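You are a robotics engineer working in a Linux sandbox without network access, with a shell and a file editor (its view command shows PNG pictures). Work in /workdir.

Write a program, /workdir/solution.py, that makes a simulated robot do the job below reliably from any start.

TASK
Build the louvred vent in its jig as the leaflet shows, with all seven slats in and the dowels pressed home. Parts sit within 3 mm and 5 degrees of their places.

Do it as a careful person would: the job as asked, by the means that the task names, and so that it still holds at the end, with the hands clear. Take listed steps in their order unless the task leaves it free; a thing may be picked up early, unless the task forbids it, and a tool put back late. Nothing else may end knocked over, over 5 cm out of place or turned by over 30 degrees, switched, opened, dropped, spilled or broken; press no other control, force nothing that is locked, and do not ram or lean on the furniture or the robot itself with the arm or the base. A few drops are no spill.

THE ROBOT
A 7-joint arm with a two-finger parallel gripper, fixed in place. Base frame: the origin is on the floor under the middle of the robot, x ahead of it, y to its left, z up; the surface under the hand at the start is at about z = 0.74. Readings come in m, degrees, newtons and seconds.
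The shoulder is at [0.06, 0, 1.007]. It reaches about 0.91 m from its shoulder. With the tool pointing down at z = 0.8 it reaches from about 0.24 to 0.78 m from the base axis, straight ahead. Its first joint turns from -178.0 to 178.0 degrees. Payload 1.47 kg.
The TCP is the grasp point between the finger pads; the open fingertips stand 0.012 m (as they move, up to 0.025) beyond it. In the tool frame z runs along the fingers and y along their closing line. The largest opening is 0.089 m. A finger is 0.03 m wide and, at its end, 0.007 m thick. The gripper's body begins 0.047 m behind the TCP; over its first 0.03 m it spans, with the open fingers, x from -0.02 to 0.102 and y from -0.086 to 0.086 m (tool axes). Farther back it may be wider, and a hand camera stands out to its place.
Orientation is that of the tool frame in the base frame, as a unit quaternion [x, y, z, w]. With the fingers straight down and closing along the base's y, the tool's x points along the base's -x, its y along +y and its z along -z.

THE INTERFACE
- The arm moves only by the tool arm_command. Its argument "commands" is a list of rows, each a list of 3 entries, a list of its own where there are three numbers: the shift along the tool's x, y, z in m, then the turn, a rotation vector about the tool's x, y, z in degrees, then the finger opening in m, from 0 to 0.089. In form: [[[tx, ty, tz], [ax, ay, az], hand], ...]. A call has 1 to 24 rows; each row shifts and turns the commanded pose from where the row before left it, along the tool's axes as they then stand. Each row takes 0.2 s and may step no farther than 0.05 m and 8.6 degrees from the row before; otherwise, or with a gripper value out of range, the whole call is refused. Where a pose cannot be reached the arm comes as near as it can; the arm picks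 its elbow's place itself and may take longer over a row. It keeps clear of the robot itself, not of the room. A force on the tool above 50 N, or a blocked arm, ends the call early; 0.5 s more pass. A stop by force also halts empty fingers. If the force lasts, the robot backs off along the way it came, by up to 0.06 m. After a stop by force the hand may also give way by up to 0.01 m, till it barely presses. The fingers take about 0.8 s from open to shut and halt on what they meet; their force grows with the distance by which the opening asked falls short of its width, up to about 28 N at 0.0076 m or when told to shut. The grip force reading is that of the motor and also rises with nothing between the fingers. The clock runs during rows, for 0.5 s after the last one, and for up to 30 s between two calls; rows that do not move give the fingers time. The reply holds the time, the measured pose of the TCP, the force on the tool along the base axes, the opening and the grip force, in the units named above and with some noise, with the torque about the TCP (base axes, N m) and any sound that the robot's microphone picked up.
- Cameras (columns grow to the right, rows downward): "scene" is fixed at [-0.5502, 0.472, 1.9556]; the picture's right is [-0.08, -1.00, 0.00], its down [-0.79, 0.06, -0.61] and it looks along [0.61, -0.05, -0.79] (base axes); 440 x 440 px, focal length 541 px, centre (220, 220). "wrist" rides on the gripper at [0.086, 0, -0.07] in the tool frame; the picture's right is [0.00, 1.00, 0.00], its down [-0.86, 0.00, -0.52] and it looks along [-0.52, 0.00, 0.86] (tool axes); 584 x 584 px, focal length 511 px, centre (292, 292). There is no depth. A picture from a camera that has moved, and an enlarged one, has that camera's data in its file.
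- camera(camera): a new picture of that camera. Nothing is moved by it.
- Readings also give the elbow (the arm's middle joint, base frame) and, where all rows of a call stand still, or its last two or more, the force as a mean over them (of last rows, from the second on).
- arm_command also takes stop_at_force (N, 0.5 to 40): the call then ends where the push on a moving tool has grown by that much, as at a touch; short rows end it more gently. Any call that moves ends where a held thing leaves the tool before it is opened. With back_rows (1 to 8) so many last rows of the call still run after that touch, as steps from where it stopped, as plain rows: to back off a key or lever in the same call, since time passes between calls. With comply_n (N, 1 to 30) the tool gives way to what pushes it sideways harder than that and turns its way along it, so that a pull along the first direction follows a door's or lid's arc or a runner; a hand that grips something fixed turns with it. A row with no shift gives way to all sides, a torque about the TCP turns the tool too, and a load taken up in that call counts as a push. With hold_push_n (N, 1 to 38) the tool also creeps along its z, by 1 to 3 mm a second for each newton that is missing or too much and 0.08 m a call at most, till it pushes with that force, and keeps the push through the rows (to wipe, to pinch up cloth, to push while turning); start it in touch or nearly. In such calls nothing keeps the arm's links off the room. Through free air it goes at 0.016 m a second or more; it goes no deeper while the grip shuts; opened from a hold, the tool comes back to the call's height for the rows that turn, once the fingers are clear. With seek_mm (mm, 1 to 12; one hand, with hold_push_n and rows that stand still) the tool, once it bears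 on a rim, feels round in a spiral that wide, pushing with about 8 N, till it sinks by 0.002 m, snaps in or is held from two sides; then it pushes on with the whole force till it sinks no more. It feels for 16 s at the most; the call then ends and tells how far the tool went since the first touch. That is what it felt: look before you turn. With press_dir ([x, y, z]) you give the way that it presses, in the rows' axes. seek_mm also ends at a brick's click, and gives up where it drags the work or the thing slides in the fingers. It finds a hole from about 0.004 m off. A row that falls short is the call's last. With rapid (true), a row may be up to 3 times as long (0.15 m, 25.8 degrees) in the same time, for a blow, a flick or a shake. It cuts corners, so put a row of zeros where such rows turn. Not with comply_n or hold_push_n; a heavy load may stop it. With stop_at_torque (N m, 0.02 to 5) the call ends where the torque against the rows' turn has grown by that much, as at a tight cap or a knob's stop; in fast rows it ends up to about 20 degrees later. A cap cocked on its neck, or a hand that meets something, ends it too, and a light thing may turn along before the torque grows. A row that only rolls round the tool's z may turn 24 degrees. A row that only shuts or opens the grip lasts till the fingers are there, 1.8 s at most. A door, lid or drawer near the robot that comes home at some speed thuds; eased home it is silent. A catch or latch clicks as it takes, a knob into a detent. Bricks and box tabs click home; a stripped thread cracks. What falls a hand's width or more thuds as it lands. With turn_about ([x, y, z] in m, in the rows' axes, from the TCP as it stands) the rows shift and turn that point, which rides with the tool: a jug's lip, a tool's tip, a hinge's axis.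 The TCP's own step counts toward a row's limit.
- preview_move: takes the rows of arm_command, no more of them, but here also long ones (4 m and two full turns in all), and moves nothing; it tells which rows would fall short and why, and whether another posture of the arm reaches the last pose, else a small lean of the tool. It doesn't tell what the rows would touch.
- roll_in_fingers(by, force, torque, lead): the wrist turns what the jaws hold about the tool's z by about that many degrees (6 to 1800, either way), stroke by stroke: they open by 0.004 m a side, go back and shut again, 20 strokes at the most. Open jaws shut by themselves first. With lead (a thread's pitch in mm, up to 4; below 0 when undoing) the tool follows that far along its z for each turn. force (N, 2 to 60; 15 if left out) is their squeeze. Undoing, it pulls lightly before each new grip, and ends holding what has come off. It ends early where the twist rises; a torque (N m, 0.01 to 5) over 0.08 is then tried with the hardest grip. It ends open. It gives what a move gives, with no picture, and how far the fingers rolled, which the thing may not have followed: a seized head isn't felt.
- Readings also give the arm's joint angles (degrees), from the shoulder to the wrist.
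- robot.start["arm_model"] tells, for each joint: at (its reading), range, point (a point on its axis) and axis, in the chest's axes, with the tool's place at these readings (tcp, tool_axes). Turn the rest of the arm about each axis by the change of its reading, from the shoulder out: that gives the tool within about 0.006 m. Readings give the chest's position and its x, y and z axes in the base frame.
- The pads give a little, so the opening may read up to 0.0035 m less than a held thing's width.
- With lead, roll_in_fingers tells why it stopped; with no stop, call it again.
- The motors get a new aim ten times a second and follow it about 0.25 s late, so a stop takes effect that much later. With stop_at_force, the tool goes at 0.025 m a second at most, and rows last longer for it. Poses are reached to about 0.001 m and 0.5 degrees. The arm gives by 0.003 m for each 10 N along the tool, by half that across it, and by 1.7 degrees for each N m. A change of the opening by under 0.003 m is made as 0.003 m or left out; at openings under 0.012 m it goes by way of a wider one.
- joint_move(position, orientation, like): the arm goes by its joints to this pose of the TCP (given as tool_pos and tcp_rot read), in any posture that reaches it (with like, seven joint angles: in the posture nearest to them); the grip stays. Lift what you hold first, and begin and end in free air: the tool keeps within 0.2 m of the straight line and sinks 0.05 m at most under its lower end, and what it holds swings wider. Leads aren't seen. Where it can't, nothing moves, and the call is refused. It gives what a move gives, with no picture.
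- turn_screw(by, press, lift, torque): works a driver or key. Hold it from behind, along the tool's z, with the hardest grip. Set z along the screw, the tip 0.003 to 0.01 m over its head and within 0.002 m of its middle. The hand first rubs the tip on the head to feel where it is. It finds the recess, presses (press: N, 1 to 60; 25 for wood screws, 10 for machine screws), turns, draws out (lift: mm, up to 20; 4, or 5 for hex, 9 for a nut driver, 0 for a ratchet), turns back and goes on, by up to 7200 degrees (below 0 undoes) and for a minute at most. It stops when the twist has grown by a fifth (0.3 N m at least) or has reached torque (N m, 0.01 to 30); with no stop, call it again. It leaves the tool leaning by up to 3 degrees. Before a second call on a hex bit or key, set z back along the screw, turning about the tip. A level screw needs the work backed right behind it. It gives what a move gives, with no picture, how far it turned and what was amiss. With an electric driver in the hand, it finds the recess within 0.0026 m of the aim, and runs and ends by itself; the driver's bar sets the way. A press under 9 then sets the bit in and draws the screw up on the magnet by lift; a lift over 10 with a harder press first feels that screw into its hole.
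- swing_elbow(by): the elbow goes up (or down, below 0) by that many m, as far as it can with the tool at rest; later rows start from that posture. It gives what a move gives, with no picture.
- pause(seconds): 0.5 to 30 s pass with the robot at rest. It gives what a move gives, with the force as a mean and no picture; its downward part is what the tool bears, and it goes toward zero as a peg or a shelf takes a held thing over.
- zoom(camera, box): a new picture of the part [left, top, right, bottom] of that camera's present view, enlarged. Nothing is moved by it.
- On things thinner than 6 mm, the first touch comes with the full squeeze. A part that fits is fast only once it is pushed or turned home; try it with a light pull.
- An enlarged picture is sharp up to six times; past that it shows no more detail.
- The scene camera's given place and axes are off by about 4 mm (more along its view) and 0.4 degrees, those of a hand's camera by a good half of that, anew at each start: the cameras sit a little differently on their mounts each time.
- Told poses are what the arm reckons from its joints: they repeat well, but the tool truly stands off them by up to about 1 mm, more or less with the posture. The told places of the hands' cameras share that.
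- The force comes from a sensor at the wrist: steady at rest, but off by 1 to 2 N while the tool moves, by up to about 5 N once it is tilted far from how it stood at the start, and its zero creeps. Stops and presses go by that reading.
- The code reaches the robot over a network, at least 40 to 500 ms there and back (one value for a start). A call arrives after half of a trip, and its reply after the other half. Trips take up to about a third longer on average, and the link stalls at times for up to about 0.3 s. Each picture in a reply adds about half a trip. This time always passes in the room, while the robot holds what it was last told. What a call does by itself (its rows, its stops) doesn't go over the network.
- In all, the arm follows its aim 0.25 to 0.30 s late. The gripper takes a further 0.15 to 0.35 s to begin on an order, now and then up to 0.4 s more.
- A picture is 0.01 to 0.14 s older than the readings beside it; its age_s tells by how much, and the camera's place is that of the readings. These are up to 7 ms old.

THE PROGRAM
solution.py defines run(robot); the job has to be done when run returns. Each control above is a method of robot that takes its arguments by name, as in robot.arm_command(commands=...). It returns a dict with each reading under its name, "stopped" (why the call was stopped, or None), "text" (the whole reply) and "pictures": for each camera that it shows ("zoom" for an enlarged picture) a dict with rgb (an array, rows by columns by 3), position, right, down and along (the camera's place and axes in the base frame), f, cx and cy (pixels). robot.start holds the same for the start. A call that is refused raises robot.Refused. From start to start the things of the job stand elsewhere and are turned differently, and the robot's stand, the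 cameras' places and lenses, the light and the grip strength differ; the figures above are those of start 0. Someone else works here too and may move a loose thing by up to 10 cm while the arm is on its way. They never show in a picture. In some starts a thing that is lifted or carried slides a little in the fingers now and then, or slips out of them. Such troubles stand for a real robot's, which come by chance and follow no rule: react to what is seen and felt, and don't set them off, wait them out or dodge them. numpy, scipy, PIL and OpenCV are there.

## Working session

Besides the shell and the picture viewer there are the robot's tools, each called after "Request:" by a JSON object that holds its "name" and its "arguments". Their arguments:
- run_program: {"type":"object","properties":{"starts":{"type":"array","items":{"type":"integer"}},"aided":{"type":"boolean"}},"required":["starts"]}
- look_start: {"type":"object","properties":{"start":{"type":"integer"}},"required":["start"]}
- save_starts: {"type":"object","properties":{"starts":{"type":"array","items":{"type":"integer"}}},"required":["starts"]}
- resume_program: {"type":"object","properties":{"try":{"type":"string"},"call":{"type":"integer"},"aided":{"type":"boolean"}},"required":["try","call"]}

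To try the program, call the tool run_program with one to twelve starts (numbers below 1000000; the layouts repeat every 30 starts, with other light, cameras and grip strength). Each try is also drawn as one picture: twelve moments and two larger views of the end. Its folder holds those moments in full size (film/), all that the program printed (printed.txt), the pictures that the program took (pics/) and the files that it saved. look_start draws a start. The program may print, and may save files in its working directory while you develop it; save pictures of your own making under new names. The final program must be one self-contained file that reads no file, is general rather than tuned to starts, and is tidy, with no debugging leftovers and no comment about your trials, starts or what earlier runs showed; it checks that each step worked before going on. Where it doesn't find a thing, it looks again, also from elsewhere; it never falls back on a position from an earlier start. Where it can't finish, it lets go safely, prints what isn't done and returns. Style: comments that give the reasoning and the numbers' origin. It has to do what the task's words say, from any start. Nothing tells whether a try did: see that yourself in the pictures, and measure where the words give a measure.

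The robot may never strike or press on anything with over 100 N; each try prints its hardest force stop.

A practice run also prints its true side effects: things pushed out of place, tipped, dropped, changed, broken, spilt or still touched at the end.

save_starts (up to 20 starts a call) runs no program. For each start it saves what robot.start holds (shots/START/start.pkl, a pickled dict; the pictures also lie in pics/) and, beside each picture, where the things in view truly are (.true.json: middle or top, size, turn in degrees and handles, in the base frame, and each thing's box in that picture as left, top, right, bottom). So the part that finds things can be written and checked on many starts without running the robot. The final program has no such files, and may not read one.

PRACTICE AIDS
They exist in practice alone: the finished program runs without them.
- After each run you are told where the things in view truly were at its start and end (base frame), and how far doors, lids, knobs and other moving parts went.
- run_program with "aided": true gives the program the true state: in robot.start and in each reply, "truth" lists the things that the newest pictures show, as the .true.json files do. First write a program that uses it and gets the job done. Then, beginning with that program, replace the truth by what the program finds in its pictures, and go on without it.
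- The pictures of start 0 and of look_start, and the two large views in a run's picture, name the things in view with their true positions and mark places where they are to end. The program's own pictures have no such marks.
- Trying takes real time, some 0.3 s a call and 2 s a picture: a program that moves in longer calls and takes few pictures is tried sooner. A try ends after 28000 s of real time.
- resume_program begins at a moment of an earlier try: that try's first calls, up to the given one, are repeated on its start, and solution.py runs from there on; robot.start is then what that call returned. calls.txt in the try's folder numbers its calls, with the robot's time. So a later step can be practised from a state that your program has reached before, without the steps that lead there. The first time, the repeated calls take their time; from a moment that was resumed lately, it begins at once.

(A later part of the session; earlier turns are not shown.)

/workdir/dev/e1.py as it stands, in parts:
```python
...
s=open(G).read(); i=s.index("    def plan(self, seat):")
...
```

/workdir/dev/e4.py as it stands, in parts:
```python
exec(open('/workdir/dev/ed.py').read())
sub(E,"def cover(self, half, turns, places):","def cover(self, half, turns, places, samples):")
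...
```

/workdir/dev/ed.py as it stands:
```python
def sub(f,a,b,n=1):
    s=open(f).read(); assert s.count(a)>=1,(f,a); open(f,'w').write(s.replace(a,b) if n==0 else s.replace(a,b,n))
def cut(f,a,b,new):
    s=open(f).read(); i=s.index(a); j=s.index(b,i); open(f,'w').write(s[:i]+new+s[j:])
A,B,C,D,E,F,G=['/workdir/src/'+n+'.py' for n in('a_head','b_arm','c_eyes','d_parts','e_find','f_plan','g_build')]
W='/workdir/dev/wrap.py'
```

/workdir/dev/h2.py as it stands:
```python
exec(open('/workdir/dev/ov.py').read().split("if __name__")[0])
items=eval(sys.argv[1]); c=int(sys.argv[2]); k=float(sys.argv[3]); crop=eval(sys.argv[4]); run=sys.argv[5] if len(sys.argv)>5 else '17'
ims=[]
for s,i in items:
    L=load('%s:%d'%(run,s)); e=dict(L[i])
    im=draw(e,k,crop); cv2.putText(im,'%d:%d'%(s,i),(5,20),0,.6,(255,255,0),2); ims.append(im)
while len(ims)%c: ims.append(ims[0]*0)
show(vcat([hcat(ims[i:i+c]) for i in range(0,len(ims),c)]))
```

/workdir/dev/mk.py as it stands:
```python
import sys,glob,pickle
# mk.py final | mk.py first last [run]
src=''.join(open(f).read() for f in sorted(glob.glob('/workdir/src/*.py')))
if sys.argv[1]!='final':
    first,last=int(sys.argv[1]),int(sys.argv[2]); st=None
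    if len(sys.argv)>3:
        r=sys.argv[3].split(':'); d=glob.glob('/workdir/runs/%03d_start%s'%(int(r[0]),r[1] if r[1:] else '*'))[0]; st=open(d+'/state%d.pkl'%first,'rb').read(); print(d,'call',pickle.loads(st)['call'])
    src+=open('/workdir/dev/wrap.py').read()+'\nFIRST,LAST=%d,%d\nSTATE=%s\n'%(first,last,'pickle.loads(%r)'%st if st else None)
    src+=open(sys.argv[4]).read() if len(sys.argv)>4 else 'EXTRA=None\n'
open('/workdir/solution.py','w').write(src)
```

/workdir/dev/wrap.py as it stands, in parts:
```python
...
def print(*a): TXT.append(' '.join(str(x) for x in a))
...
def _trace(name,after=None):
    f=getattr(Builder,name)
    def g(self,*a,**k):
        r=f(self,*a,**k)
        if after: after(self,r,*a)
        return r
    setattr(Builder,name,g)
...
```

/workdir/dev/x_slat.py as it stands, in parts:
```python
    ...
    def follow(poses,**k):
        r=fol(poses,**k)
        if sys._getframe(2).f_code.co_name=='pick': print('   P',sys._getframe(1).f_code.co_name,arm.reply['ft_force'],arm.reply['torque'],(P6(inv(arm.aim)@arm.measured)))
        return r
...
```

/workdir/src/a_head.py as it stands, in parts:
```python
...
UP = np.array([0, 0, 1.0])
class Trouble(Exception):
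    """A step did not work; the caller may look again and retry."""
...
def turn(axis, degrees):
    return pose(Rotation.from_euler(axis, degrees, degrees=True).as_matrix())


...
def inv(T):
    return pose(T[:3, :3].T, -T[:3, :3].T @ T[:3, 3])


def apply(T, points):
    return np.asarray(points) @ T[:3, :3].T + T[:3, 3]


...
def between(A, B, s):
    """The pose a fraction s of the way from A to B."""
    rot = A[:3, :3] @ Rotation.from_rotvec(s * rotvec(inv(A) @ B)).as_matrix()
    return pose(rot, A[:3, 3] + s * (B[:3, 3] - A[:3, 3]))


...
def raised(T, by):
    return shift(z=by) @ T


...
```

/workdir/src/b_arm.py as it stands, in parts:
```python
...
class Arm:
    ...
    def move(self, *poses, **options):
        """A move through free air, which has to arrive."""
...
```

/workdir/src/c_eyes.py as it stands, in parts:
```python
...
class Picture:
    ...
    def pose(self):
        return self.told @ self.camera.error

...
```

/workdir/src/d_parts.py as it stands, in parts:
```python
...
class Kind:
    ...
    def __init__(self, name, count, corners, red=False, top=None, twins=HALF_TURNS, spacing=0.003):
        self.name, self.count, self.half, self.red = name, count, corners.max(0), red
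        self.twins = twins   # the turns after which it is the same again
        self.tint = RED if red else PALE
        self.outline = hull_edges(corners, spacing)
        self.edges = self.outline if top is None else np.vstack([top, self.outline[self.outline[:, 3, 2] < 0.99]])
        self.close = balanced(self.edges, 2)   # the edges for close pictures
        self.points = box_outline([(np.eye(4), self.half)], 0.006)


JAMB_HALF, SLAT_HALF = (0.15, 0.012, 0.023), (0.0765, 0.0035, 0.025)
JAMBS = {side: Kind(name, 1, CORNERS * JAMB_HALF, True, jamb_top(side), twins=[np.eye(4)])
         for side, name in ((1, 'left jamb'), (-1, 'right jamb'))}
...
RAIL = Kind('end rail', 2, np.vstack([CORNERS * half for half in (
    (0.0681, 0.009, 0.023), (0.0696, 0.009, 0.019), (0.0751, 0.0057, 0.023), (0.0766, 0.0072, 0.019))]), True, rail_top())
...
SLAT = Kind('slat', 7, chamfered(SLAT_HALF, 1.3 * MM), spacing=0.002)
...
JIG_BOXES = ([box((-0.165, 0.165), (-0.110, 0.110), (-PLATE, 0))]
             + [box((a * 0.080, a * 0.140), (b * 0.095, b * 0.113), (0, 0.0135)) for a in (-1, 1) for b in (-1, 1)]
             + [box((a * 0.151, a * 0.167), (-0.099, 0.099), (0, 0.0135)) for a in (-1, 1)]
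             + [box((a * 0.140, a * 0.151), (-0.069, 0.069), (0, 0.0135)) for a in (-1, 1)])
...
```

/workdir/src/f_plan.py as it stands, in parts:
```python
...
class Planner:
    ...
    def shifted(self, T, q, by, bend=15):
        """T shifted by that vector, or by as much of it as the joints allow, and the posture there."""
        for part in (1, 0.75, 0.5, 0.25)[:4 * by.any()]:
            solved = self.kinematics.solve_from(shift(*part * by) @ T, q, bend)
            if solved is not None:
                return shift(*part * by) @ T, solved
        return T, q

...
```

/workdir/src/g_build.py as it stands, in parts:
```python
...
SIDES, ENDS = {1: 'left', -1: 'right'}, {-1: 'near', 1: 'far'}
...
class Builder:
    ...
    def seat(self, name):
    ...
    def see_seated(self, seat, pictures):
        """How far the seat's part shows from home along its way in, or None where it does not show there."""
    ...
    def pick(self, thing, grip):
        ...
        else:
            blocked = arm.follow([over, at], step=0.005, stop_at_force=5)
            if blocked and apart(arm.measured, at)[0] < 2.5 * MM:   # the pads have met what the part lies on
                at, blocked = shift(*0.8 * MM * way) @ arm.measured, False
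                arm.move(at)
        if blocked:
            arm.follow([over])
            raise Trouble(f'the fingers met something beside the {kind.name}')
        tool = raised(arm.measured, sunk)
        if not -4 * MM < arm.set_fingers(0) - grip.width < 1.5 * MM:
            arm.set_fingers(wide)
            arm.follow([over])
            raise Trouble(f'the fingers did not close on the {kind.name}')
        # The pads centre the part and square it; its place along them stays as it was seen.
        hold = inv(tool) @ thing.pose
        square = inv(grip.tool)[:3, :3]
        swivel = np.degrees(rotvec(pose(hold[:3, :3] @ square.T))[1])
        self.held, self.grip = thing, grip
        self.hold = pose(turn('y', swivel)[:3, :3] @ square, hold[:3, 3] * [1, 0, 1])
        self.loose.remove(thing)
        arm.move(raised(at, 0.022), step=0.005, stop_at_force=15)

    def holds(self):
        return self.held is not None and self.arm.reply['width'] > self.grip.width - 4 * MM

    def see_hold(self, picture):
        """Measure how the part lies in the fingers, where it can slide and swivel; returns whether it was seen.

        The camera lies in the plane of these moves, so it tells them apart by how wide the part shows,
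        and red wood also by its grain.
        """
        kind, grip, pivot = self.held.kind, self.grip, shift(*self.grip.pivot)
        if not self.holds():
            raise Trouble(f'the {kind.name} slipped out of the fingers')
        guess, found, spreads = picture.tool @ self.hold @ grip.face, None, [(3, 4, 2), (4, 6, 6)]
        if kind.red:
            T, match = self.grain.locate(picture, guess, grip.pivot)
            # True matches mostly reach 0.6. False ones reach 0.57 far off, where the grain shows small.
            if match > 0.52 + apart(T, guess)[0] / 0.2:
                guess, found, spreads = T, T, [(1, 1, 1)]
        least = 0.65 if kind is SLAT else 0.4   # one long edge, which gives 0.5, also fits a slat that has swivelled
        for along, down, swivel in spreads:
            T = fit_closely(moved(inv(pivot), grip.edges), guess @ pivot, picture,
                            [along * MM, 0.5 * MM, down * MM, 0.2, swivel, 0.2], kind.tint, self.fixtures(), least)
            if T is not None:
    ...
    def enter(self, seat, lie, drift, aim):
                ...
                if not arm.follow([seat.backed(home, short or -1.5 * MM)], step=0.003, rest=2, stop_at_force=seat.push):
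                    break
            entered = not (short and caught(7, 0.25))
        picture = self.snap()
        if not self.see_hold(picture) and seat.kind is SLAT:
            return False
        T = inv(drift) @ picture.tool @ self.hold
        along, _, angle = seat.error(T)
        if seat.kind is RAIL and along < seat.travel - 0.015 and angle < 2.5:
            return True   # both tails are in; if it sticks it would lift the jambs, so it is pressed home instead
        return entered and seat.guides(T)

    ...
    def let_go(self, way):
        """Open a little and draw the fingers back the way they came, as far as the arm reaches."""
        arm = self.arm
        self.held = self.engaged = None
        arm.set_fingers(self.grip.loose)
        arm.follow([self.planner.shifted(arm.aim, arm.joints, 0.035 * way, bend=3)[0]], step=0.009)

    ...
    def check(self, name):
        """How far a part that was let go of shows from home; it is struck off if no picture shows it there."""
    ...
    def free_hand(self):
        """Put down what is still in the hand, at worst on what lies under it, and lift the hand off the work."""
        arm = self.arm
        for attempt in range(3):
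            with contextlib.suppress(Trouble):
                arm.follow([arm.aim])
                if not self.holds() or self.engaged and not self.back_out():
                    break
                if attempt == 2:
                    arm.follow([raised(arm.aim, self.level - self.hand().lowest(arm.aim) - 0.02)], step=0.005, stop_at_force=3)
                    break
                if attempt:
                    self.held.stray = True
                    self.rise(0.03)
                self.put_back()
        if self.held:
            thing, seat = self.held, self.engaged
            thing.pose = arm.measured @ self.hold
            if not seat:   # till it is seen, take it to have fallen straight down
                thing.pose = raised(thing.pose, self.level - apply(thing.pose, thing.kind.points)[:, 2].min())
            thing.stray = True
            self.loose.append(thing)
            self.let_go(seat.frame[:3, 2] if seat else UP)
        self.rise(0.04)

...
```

```bash
cd /workdir && cat > /tmp/e2.py <<'E'
exec(open('/workdir/dev/ed.py').read())
sub(G,'''        tool = raised(arm.measured, sunk)
''','''        tool, idle = raised(arm.measured, sunk), arm.reply['ft_force'][2]
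''')
sub(G,'''        self.loose.remove(thing)
        arm.move(raised(at, 0.022), step=0.005, stop_at_force=15)
''','''        self.loose.remove(thing)
        if len(self.built) > len(JAMBS) and abs(apply(inv(self.jig), thing.pose[:3, 3])[:2] / JIG_BOXES[0][1][:2]).max() < 1:
            self.draw_out(idle)
        else:
            arm.move(raised(at, 0.022), step=0.005, stop_at_force=15)

    def draw_out(self, idle):
        """Lift a part that has fallen into the frame clear of it; a slat that slopes like the grooves goes along them.

        One that takes the frame along pulls with 2 N or more beyond its weight, and is lowered again.
        """
        arm, thing, start = self.arm, self.held, self.arm.aim
        grooves = self.jig @ turn('y', -45)
        way = grooves[:3, 2] if thing.kind is SLAT and abs(thing.pose[:3, 1] @ grooves[:3, 0]) > 0.9 else UP
        depth = self.jig[2, 3] + 2 * JAMB_HALF[2] - apply(thing.pose, thing.kind.points)[:, 2].min()
        length = max(depth + 0.005, 0.022) / way[2]
        goal, _ = self.planner.shifted(start, arm.joints, length * way, bend=5)
        for share in np.linspace(0, 1, int(length / 0.009) + 2)[1:]:
            stopped = arm.follow([between(start, goal, share)], step=0.005, rest=2, stop_at_force=8)
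            if stopped or idle - arm.reply['ft_force'][2] > thing.kind.weight + 1.6:
                arm.follow([start], step=0.005, stop_at_force=8)
                self.loose.append(thing)
                self.let_go(thing.pose[:3, :3] @ self.grip.way)
                raise Trouble(f'the {thing.kind.name} is caught in the frame')
''')
sub(D,'''        self.twins = twins   # the turns after which it is the same again
''','''        self.twins = twins   # the turns after which it is the same again
        self.weight = 4000 * np.prod(2 * self.half)   # N; the wrist's sensor gives 1.3 N for a jamb
''')
sub(G,'''                with contextlib.suppress(Trouble):
                    self.check(name)
        if self.measured_up:
''','''                with contextlib.suppress(Trouble):
                    self.check(name)
        elif not any(self.see_seated(self.seat(name), pictures) is not None
                     for pictures in map(self.look_into_jig, SIDES) for name in list(self.built)[:4]):
            raise Trouble('the frame is no longer in its jig')
        if self.measured_up:
''')
E
python /tmp/e2.py; grep -n "def recover" -A16 src/g_build.py; cat dev/ex*.py | head -60; ls dev
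```

```text
820:    def recover(self):
821-        """After a trouble, look at everything afresh. Till a rail joins them, a jamb may have been knocked out."""
822-        self.free_hand()
823-        if len(self.built) <= len(JAMBS):
824-            for name in list(self.built):
825-                with contextlib.suppress(Trouble):
826-                    self.check(name)
827-        elif not any(self.see_seated(self.seat(name), pictures) is not None
828-                     for pictures in map(self.look_into_jig, SIDES) for name in list(self.built)[:4]):
829-            raise Trouble('the frame is no longer in its jig')
830-        if self.measured_up:
831-            self.take_stock([STEPS[self.to_do()[0]][0]])
832-
833-    def prepare(self):
834-        self.find_jig()
835-        pictures = self.survey()
836-        self.leaflet = find_leaflet(pictures, self.bench, AREA)
cal5.pkl
cal8.pkl
ctx.sh
d1.py
d2.py
d3.py
e1.py
e2.py
e3.py
e4.py
ed.py
f1.py
f2.py
f3.py
h1.py
h10.py
h11.py
h12.py
h2.py
h3.py
h4.py
h5.py
h6.py
h7.py
h8.py
h9.py
jigs.pkl
jigs.py
kin.py
lay0.pkl
lay1.pkl
lay10.pkl
lay11.pkl
lay13.pkl
lay15.pkl
lay19.pkl
lay3.pkl
lay4.pkl
lay5.pkl
lay6.pkl
lay7.pkl
lay8.pkl
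lay9.pkl
leaf.pkl
lg.sh
lib.py
m2.py
m3.py
meas.py
mk.py
mkd.sh
mont.py
ov.py
plantest.py
s1.py
sets.py
st1.py
st2.py
st3.py
st4.py
sum.sh
sv.py
sw1.py
sw2.py
t1.py
t2.py
t3.py
t4.py
t5.py
t6.py
why.py
wrap.py
x1.py
x2.py
x3.py
x4.py
x5.py
x6.py
x7.py
x8.py
x_slat.py
xbase.pycat: 'dev/ex*.py': No such file or directory
```

```bash
cd /workdir && ls runs/042_start120/state9*; sed -i "s|open(d+'/state%d.pkl'%first,'rb')|open(d+'/state%s.pkl'%(r[2] if r[2:] else first),'rb')|" dev/mk.py && cat >> dev/wrap.py <<'E'
_trace('draw_out',lambda s,r,idle:print('  drawn out',idle,s.arm.reply['ft_force']))
E
python dev/mk.py 9 11 42:120:9_3
```

```text
runs/042_start120/state9.pkl
runs/042_start120/state9_10.pkl
runs/042_start120/state9_11.pkl
runs/042_start120/state9_3.pkl
runs/042_start120/state9_4.pkl
runs/042_start120/state9_5.pkl
runs/042_start120/state9_6.pkl
runs/042_start120/state9_7.pkl
runs/042_start120/state9_8.pkl
runs/042_start120/state9_9.pkl
/workdir/runs/042_start120 call 385
```

Request:
{"name": "resume_program", "arguments": {"try": "042_start120", "call": 385}}

```text
start 120: the program ran to its end; ended at 952 s after 70 calls; force stops 0; side effects: none; picture: runs/043_start120/film.png
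truly, at the start (base frame, m): jamb middle [0.227, 0.441, 0.763], turned -137.0 degrees; end rail middle [0.417, 0.106, 0.763], turned 55.0 degrees; cover strip middle [0.097, 0.594, 0.747], turned -137.0 degrees; jamb middle [0.265, 0.621, 0.763], turned 56.0 degrees; end rail middle [0.543, -0.032, 0.763], turned 167.0 degrees; cover strip middle [0.113, 0.751, 0.747], turned 45.0 degrees; slat middle [0.626, 0.286, 0.773], turned -45.0 degrees; slat middle [0.605, 0.263, 0.773], turned -45.0 degrees; slat middle [0.58, 0.244, 0.773], turned -45.0 degrees; slat middle [0.56, 0.221, 0.773], turned -45.0 degrees; slat middle [0.539, 0.197, 0.773], turned -45.0 degrees; slat middle [0.515, 0.178, 0.773], turned -45.0 degrees; slat middle [0.494, 0.155, 0.773], turned -45.0 degrees; dowel middle [0.696, 0.191, 0.745], turned -138.0 degrees; dowel middle [0.744, 0.023, 0.745], turned 51.0 degrees; slat block middle [0.56, 0.221, 0.752], turned -45.0 degrees
truly, at the end (base frame, m): jamb middle [0.289, 0.418, 0.775], turned -135.0 degrees; end rail middle [0.254, 0.268, 0.775], turned 45.0 degrees; cover strip middle [0.097, 0.594, 0.747], turned -137.0 degrees; jamb middle [0.405, 0.302, 0.775], turned -135.0 degrees; end rail middle [0.44, 0.453, 0.775], turned -135.0 degrees; cover strip middle [0.113, 0.751, 0.747], turned 45.0 degrees; slat middle [0.412, 0.426, 0.777], turned 135.0 degrees; slat middle [0.39, 0.404, 0.777], turned 135.0 degrees; slat middle [0.368, 0.382, 0.777], turned 135.0 degrees; slat middle [0.347, 0.36, 0.777], turned 135.0 degrees; slat middle [0.325, 0.338, 0.777], turned 135.0 degrees; slat middle [0.303, 0.316, 0.777], turned 135.0 degrees; slat middle [0.281, 0.294, 0.777], turned 135.0 degrees; dowel middle [0.515, 0.334, 0.745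], turned -101.0 degrees; leaflet middle [0.628, 0.506, 0.873], turned -45.0 degrees; slat block middle [0.561, 0.221, 0.752], turned -45.0 degrees
END call 455 t 952.0 real 819
```

```bash
cd /workdir && sed -n 1,32p runs/043_start120/log.txt | cut -c1-200; sed -n 65,103p runs/042_start120/log.txt | cut -c1-150; grep -n "STEP 3" -A70 runs/042_start130/log.txt | grep -v "grain\|backed\|    at" | cut -c1-150 | head -60
```

```text
STEP 9 slat 6 call 385 t 797.2 real 654
    at [303.  338.3 873.6 168.7] q [ 35  -6   0 156 101  51 154] off [-0.42 -0.36 -0.21]
    close see_part pic 0 [ 0.01 -0.17  0.48 -0.28 -0.16 -0.15]
    call 393 t 825.2 F [1.4, 0.1, 0.0] M [0.01, 0.1, 0.17] w 0.0172 
    call 395 t 828.3 F [1.1, -0.4, -0.6] M [0.04, 0.1, 0.11] w 0.0072 
    call 396 t 829.7 F [1.0, -0.5, -0.9] M [0.05, 0.18, 0.12] w 0.0072 
    call 397 t 831.1 F [1.1, 0.0, 0.0] M [0.01, 0.1, 0.17] w 0.0072 
    call 398 t 832.6 F [1.1, -0.2, -0.2] M [0.03, 0.1, 0.16] w 0.0072 
    call 399 t 834.0 F [1.0, 0.0, -0.3] M [0.02, 0.1, 0.15] w 0.0072 
    call 400 t 835.4 F [1.0, -0.3, -0.4] M [0.06, 0.1, 0.14] w 0.0072 
    call 401 t 837.0 F [1.0, -0.1, -0.3] M [0.03, 0.1, 0.13] w 0.0072 
    call 402 t 838.5 F [1.0, -0.1, -0.4] M [0.03, 0.08, 0.14] w 0.0068 
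    call 403 t 839.9 F [1.3, 0.0, -0.6] M [0.07, 0.11, 0.16] w 0.0068 
  drawn out 0.0 [1.3, 0.0, -0.6]
  picked slat grip [ -68.44    0.     40.72   -0.   -165.     -0.  ] cost 1.5 w 0.0068
    at [587.6 149.8 853.8 -45.2] q [ 28  19  -9 115 -16  41  77] off [ 0.04 -0.03  0.69]
    call 407 t 853.4 F [0.7, -0.5, 0.1] M [0.05, 0.17, 0.03] w 0.0072 stopped in row 23: the force on the tool changed by as much as was ask
  set down [540.  199.  773.  134.8]
  stage axis 2 onward True 264
    call 412 t 867.0 F [1.0, -0.5, 0.0] M [0.09, 0.13, 0.02] w 0.0888 
    call 413 t 867.9 F [1.0, -0.2, 0.0] M [0.03, 0.15, 0.03] w 0.0888 
    SWING 2 [ -12.   27.   31.  102.    8.   66. -121.] [  14.   24.    0.  101.   21.   69. -131.] [  14.   24.    0.  101.   21.   69. -131.]
    at [541.8 197.2 876.3 134.8] q [  14   24    0  101   21   69 -131] off [ 0.03  0.13 -0.33]
    close see_part pic 1 [0.61 0.27 0.   0.   0.   0.05]
    call 418 t 876.1 F [1.4, -0.1, 0.3] M [0.01, 0.17, 0.04] w 0.0168 
    call 420 t 879.3 F [1.0, -0.2, -0.1] M [0.03, 0.13, 0.03] w 0.0072 
  picked slat grip [ -2.59   0.    38.28 176.39   0.    35.89] cost 0.46 w 0.0072
    at [327.  357.8 855.6 -61.9] q [  43   -1   21  148  -95   35 -157] off [ 0.21 -0.46  0.52]
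    hold pic 2 True [ 0.43  0.25  1.13 -0.17]
    fit see_frame pic 2 d [-0.67  0.18 -0.32  0.    0.    0.12] share 0.97 n 176
    call 424 t 888.7 F [1.3, 0.1, -0.1] M [0.0, 0.15, 0.03] w 0.0068 
    call 425 t 889.6 F [1.4, -0.3, 0.1] M [0.03, 0.18, 0.08] w 0.0068 
STEP 2 near rail call 69 t 150.7 real 190
    at [419.2 104.8 851.1 144.9] q [  29    0  -18  137   13   55 -143] off [ 0.19 -0.   -0.21]
    close see_part pic 20 [0.4  0.59 0.   0.   0.   0.2 ]
    call 75 t 168.0 F [0.4, -0.2, 0.0] M [0.02, 0.05, 0.01] w 0.0279 
    call 77 t 171.4 F [0.2, -0.1, -0.9] M [0.02, 0.03, 0.0] w 0.0179 
  picked end rail grip [ -1.67   0.    23.15 178.46   0.    23.49] cost 0.0 w 0.0179
    call 79 t 176.7 F [0.4, -0.4, -0.6] M [0.05, 0.05, 0.0] w 0.0179 
    call 80 t 177.6 F [0.0, -0.3, -0.7] M [0.04, 0.01, -0.01] w 0.0179 
    at [273.9 248.6 859.7 134.8] q [  40  -17    1  154   22   46 -109] off [-0.31 -0.21  0.33]
    grain 0.72 [-0.14  1.33  3.36]
    hold pic 21 True [0.29 0.18 1.79 2.93]
    fit see_frame pic 21 d [-0.27  0.07  0.34  0.    0.   -0.01] share 0.94 n 51
    call 83 t 181.5 F [0.3, -0.3, -0.7] M [0.04, 0.04, 0.0] w 0.0179 
    call 84 t 183.8 F [0.5, -0.3, -0.6] M [0.02, 0.02, 0.02] w 0.0179 
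    call 85 t 187.6 F [-1.9, -0.1, 3.8] M [-0.11, -0.1, 0.01] w 0.0179 
    grain 0.69 [0.16 1.82 4.93]
    hold pic 22 True [-0.26  0.04  2.19  4.59]
    seat error 3.7 1.5 4.9
  entered False aim (0, 0, 0) drift [ 0.24  0.14  0.34 -0.01]
    call 87 t 189.7 F [-0.1, -0.5, -0.7] M [0.09, 0.02, -0.02] w 0.0179 
    call 88 t 193.3 F [0.2, -0.4, -0.7] M [0.07, 0.02, 0.0] w 0.0179 
  backed out True
    grain 0.70 [-0.01 -0.21  0.43]
    close see_hold pic 23 None
    hold pic 23 True [-0.01  0.   -0.21  0.43]
    fit see_frame pic 23 d [-0.3   0.12  0.04  0.    0.    0.01] share 0.92 n 66
    call 91 t 197.9 F [-0.5, 0.5, 3.0] M [-0.06, -0.16, 0.01] w 0.0179 
    call 92 t 198.7 F [-0.1, 0.3, 2.7] M [-0.05, -0.11, 0.02] w 0.0179 
    call 93 t 199.5 F [-0.2, 0.1, 3.6] M [-0.07, -0.21, 0.02] w 0.0179 
    call 94 t 201.9 F [0.4, -0.5, -0.6] M [0.07, 0.03, -0.01] w 0.0179 
    grain 0.73 [0.67 2.37 4.84]
    close see_hold pic 24 None
    hold pic 24 True [0.67 0.   2.37 4.84]
    seat error 39.7 0.6 4.9
  entered False aim (0, 0, 2) drift [0.3  0.13 0.04 0.01]
    call 96 t 203.9 F [0.5, -0.4, -0.8] M [0.03, 0.02, 0.02] w 0.0179 
    call 97 t 205.6 F [0.1, -0.2, -0.9] M [0.05, 0.03, 0.0] w 0.0179 
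  backed out True
Trouble: the near rail does not go in.
90:STEP 3 far rail call 88 t 192.9 real 235
92-    close see_part pic 24 [ 0.45  0.27  0.    0.    0.   -0.28]
93-    call 94 t 209.4 F [-0.2, 0.7, 1.1] M [-0.12, -0.04, -0.03] w 0.0284 
94-    call 96 t 212.8 F [0.2, 0.2, 0.6] M [-0.06, 0.0, -0.01] w 0.0182 
95-    call 97 t 213.6 F [0.0, 0.5, 0.4] M [-0.09, -0.02, -0.02] w 0.0182 
96-  picked end rail grip [ -1.67   0.    23.15 178.46   0.    23.49] cost 0.0 w 0.0182
99-    hold pic 25 True [-0.46  0.02 -0.26 -0.4 ]
100-    fit see_frame pic 25 d [-0.31  0.68  0.27  0.    0.    0.01] share 0.77 n 51
101-    call 101 t 224.8 F [0.2, 0.5, 0.3] M [-0.08, 0.01, -0.01] w 0.0182 
102-    call 102 t 227.0 F [-1.0, 1.5, 0.5] M [-0.04, 0.01, 0.04] w 0.0182 
103-    call 103 t 230.8 F [-0.1, 0.0, 1.0] M [-0.02, 0.0, 0.01] w 0.0182 
105-    hold pic 26 True [-0.58  0.14  1.34  3.97]
106-    seat error 1.2 1.4 3.9
107-  entered False aim (0, 0, 0) drift [0.68 0.31 0.27 0.01]
108-    call 105 t 232.8 F [0.1, 0.3, 0.0] M [-0.05, -0.01, -0.01] w 0.0182 
109-    call 106 t 236.3 F [0.1, 0.6, 0.2] M [-0.1, -0.01, -0.02] w 0.0182 
112-    close see_hold pic 27 None
113-    hold pic 27 True [-0.17 -0.   -0.21  0.31]
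114-    fit see_frame pic 27 d [-0.34  0.59  0.12  0.    0.    0.01] share 0.81 n 65
115-    call 109 t 241.3 F [0.3, 0.3, 0.7] M [-0.09, 0.01, -0.01] w 0.0182 
116-    call 110 t 243.7 F [-3.3, 2.2, 11.7] M [-0.25, 0.13, -0.04] w 0.0182 
118-    close see_hold pic 28 None
119-    hold pic 28 True [ 0.42 -0.    1.73  4.13]
120-    seat error 47.9 1.4 4.3
121-  entered False aim (0, 0, 2) drift [0.59 0.34 0.12 0.01]
122-    call 112 t 245.6 F [0.5, 1.3, 4.1] M [-0.29, -0.01, 0.08] w 0.0182 
123-    call 113 t 247.2 F [0.1, 0.3, 0.5] M [-0.07, -0.02, -0.02] w 0.0182 
126-    hold pic 29 True [ 0.41 -0.16  0.7  -1.09]
127-    fit see_frame pic 29 d [-0.37  0.46  0.05  0.    0.    0.01] share 0.80 n 57
128-    call 116 t 251.9 F [0.4, 0.3, 0.5] M [-0.07, 0.03, 0.0] w 0.0182 
129-    call 117 t 254.1 F [0.5, -0.1, 0.8] M [-0.13, 0.0, 0.0] w 0.0182 
130-    call 118 t 257.9 F [-4.1, -1.2, 7.5] M [-0.4, 0.06, -0.02] w 0.0182 
132-    hold pic 30 True [0.07 0.01 0.4  2.24]
133-    seat error 2.2 0.2 2.7
134-  entered False aim (1.5, 0, 0) drift [0.46 0.38 0.05 0.01]
135-    call 120 t 259.7 F [0.0, -0.6, 0.6] M [-0.16, -0.01, 0.0] w 0.0182 
136-    call 121 t 263.3 F [0.2, 0.2, 0.6] M [-0.07, 0.0, -0.01] w 0.0182 
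139-    hold pic 31 True [ 0.22 -0.02  0.26 -0.1 ]
140-    fit see_frame pic 31 d [-0.34  1.3   0.    0.    0.   -0.  ] share 0.79 n 56
141-    call 124 t 268.2 F [0.0, 0.3, 1.0] M [-0.12, -0.03, -0.02] w 0.0182 
142-    call 125 t 270.4 F [-0.1, 0.4, 0.7] M [-0.16, -0.02, 0.0] w 0.0182 
143-    call 126 t 274.2 F [-2.5, 3.0, 7.2] M [-0.36, 0.09, -0.02] w 0.0182 
145-    hold pic 32 True [ 0.1  -0.01  0.47  2.55]
146-    seat error 2.1 0.9 2.8
147-  entered False aim (-1.5, 0, 0) drift [ 1.29  0.35  0.   -0.  ]
148-    call 128 t 276.4 F [-1.0, 1.5, 0.4] M [-0.19, 0.02, 0.09] w 0.0182 
149-    call 129 t 280.0 F [0.1, 0.7, 0.8] M [-0.16, -0.01, -0.02] w 0.0182 
151-Trouble: the far rail does not go in.
152-  recover call 129 w 0.0182 [581.8  53.5 855.8  89.7] [ -23.   20.   22.  114.   22.   50. -107.]
155-    hold pic 34 True [ 0.09 -0.05  3.04  3.04]
156-    call 137 t 292.1 F [0.3, 0.6, 1.3] M [-0.2, 0.01, -0.01] w 0.0182 
157-    call 138 t 292.9 F [0.3, 0.8, 1.3] M [-0.22, 0.02, -0.01] w 0.0182 
158-    call 139 t 296.3 F [0.2, 1.2, 2.1] M [-0.26, 0.02, -0.02] w 0.0182 stopped in row 14: the force on the tool changed by as much as was ask
159-  set down [ 348.9 -334.4  775.3   82.5]
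160-    call 143 t 302.5 F [0.1, 0.8, 1.7] M [-0.21, 0.0, -0.02] w 0.0241 
--
171:STEP 3 far rail call 164 t 336.9 real 441
173-    close see_part pic 43 [-0.96  0.48  0.    0.    0.   -0.13]
174-    call 170 t 357.8 F [0.1, -0.3, -0.9] M [0.01, 0.03, -0.01] w 0.0281 
175-    call 172 t 360.9 F [0.1, -0.3, -1.7] M [0.0, 0.02, -0.01] w 0.0182 
```

```bash
cd /workdir && OMP_NUM_THREADS=1 python dev/h2.py '[(130,24),(130,25),(130,26),(120,20),(120,21),(120,22)]' 3 0.85 None 42; sed -n '98,105p' runs/042_start130/log.txt; cat > /tmp/t4.py <<'E'
import glob,re,numpy as np,collections
res=collections.defaultdict(list)
for f in sorted(glob.glob('runs/03[3-6]_*/log.txt')+glob.glob('runs/04[12]_*/log.txt')):
    L=open(f).read().split('\n'); kind=None
    for i,l in enumerate(L):
        if l.startswith('STEP'): kind=[k for k in('jamb','rail','slat','dowel','strip') if k in l][0]
        if 'seat error' in l and L[i+1].startswith('  entered'):
            v=[float(x) for x in l.split()[2:]]; ok='True' in L[i+1]; res[kind,ok].append(v)
            if not ok and v[0]<15 : print(kind,f,i,v)
for k,v in res.items():
    v=np.array(v); print(k,len(v),np.percentile(v,[1,50,90,99],axis=0).round(1).T.tolist())
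E
python /tmp/t4.py
```

```text
    grain 0.78 [ 0.44  0.2  -0.72]
    hold pic 25 True [-0.46  0.02 -0.26 -0.4 ]
    fit see_frame pic 25 d [-0.31  0.68  0.27  0.    0.    0.01] share 0.77 n 51
    call 101 t 224.8 F [0.2, 0.5, 0.3] M [-0.08, 0.01, -0.01] w 0.0182 
    call 102 t 227.0 F [-1.0, 1.5, 0.5] M [-0.04, 0.01, 0.04] w 0.0182 
    call 103 t 230.8 F [-0.1, 0.0, 1.0] M [-0.02, 0.0, 0.01] w 0.0182 
    grain 0.71 [-0.77  1.17  4.11]
    hold pic 26 True [-0.58  0.14  1.34  3.97]
rail runs/033_start39/log.txt 81 [-0.3, 1.6, 2.7]
jamb runs/034_start45/log.txt 36 [4.8, 0.2, 1.4]
strip runs/034_start60/log.txt 435 [12.7, 0.8, 0.4]
strip runs/035_start109/log.txt 447 [13.1, 0.8, 0.5]
rail runs/035_start64/log.txt 117 [1.1, 1.5, 3.4]
jamb runs/035_start71/log.txt 59 [5.0, 0.7, 1.2]
strip runs/035_start74/log.txt 496 [12.8, 1.1, 0.2]
rail runs/036_start92/log.txt 107 [-0.4, 1.0, 2.6]
strip runs/036_start92/log.txt 445 [13.0, 0.6, 0.3]
strip runs/041_start107/log.txt 441 [3.0, 0.4, 1.5]
rail runs/041_start91/log.txt 86 [7.6, 0.2, 6.4]
rail runs/041_start91/log.txt 101 [1.6, 0.4, 2.6]
rail runs/042_start120/log.txt 81 [3.7, 1.5, 4.9]
rail runs/042_start130/log.txt 105 [1.2, 1.4, 3.9]
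rail runs/042_start130/log.txt 132 [2.2, 0.2, 2.7]
rail runs/042_start130/log.txt 145 [2.1, 0.9, 2.8]
strip runs/042_start131/log.txt 415 [9.5, 0.3, 2.2]
strip runs/042_start132/log.txt 434 [13.1, 0.8, 0.4]
('jamb', True) 137 [[-0.9, -0.3, 0.0, 0.3], [0.1, 0.5, 1.0, 1.3], [0.1, 0.2, 0.6, 1.6]]
('rail', True) 137 [[-1.7, 0.2, 1.0, 1.9], [0.1, 0.6, 1.2, 2.5], [0.1, 0.4, 1.4, 2.4]]
('slat', True) 475 [[27.7, 29.6, 35.2, 39.0], [0.1, 0.6, 1.1, 1.8], [0.0, 0.2, 0.4, 0.6]]
('strip', True) 130 [[-1.5, -0.6, 0.0, 0.8], [0.1, 0.5, 0.8, 1.0], [0.1, 0.3, 0.6, 1.2]]
('rail', False) 28 [[-0.4, 42.2, 44.7, 47.1], [0.2, 1.1, 1.8, 3.3], [0.1, 2.6, 5.4, 18.7]]
('jamb', False) 2 [[4.8, 4.9, 5.0, 5.0], [0.2, 0.4, 0.6, 0.7], [1.2, 1.3, 1.4, 1.4]]
('strip', False) 7 [[3.4, 12.8, 13.1, 13.1], [0.3, 0.8, 0.9, 1.1], [0.2, 0.4, 1.8, 2.2]]
('slat', False) 39 [[31.4, 50.2, 54.2, 55.9], [0.6, 1.4, 6.6, 7.9], [0.2, 1.0, 1.5, 1.7]]
```

View /workdir/pics/v.png

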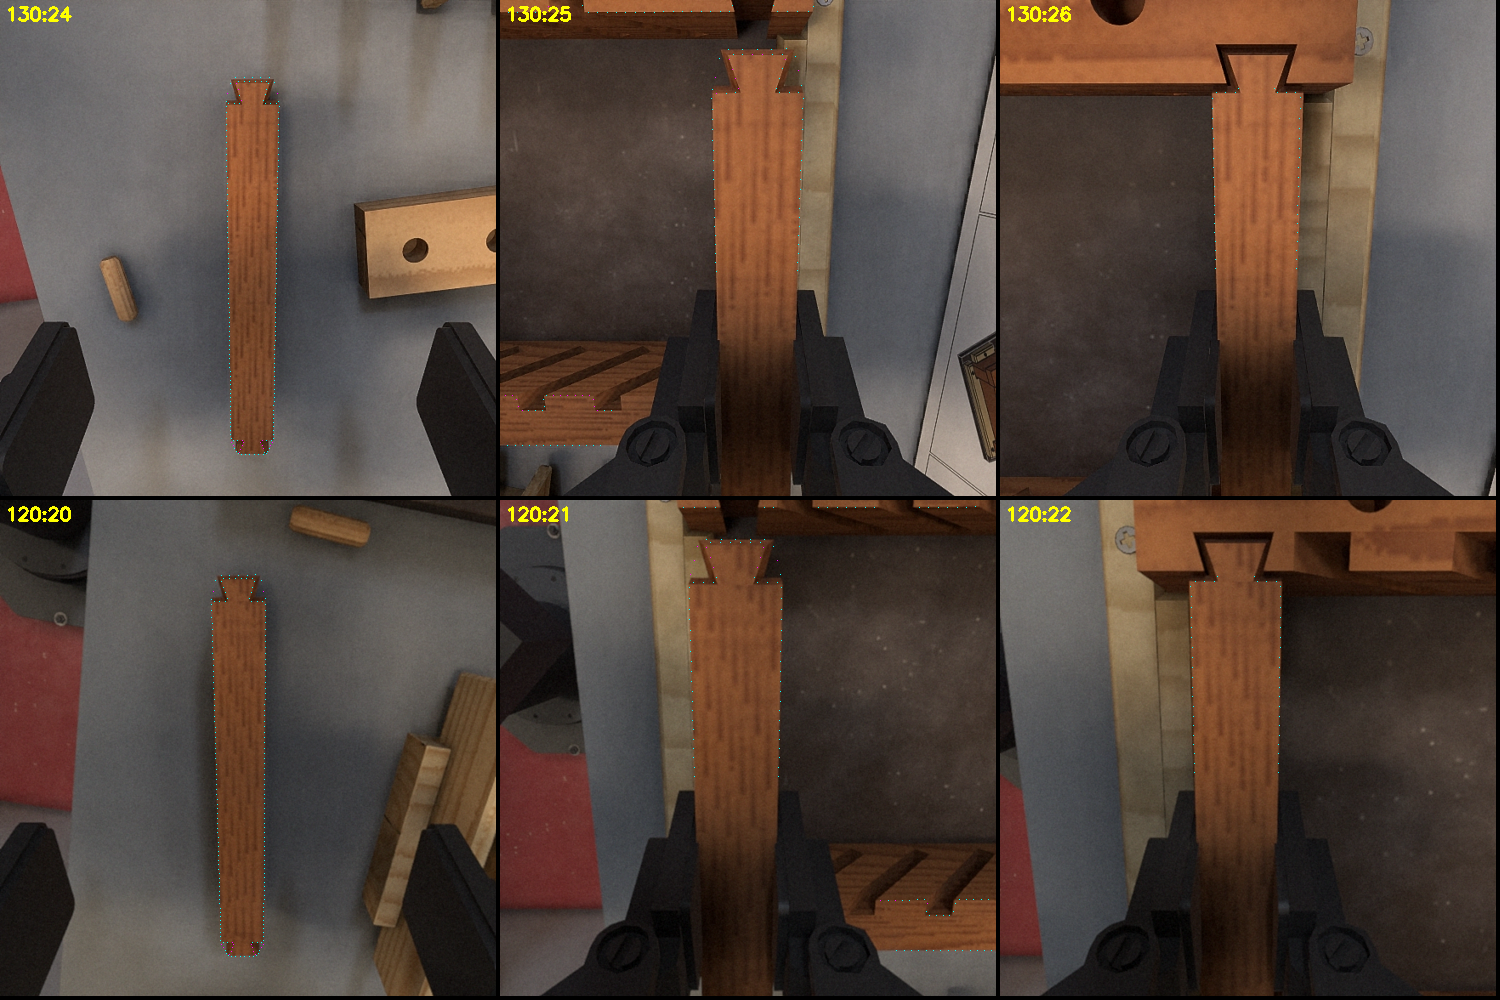

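```bash
cd /workdir && cat > /tmp/e3.py <<'E'
exec(open('/workdir/dev/ed.py').read())
sub(G,'''        if seat.kind is RAIL and along < seat.travel - 0.015 and angle < 2.5:
''','''        if seat.kind is RAIL and along + RAIL.half[0] * np.sin(np.radians(angle)) < seat.travel - 0.015:
''')
E
python /tmp/e3.py; rm -rf src_bak42; cp -r src src_bak42; python dev/mk.py 0 17
```

```text
(no output)
```

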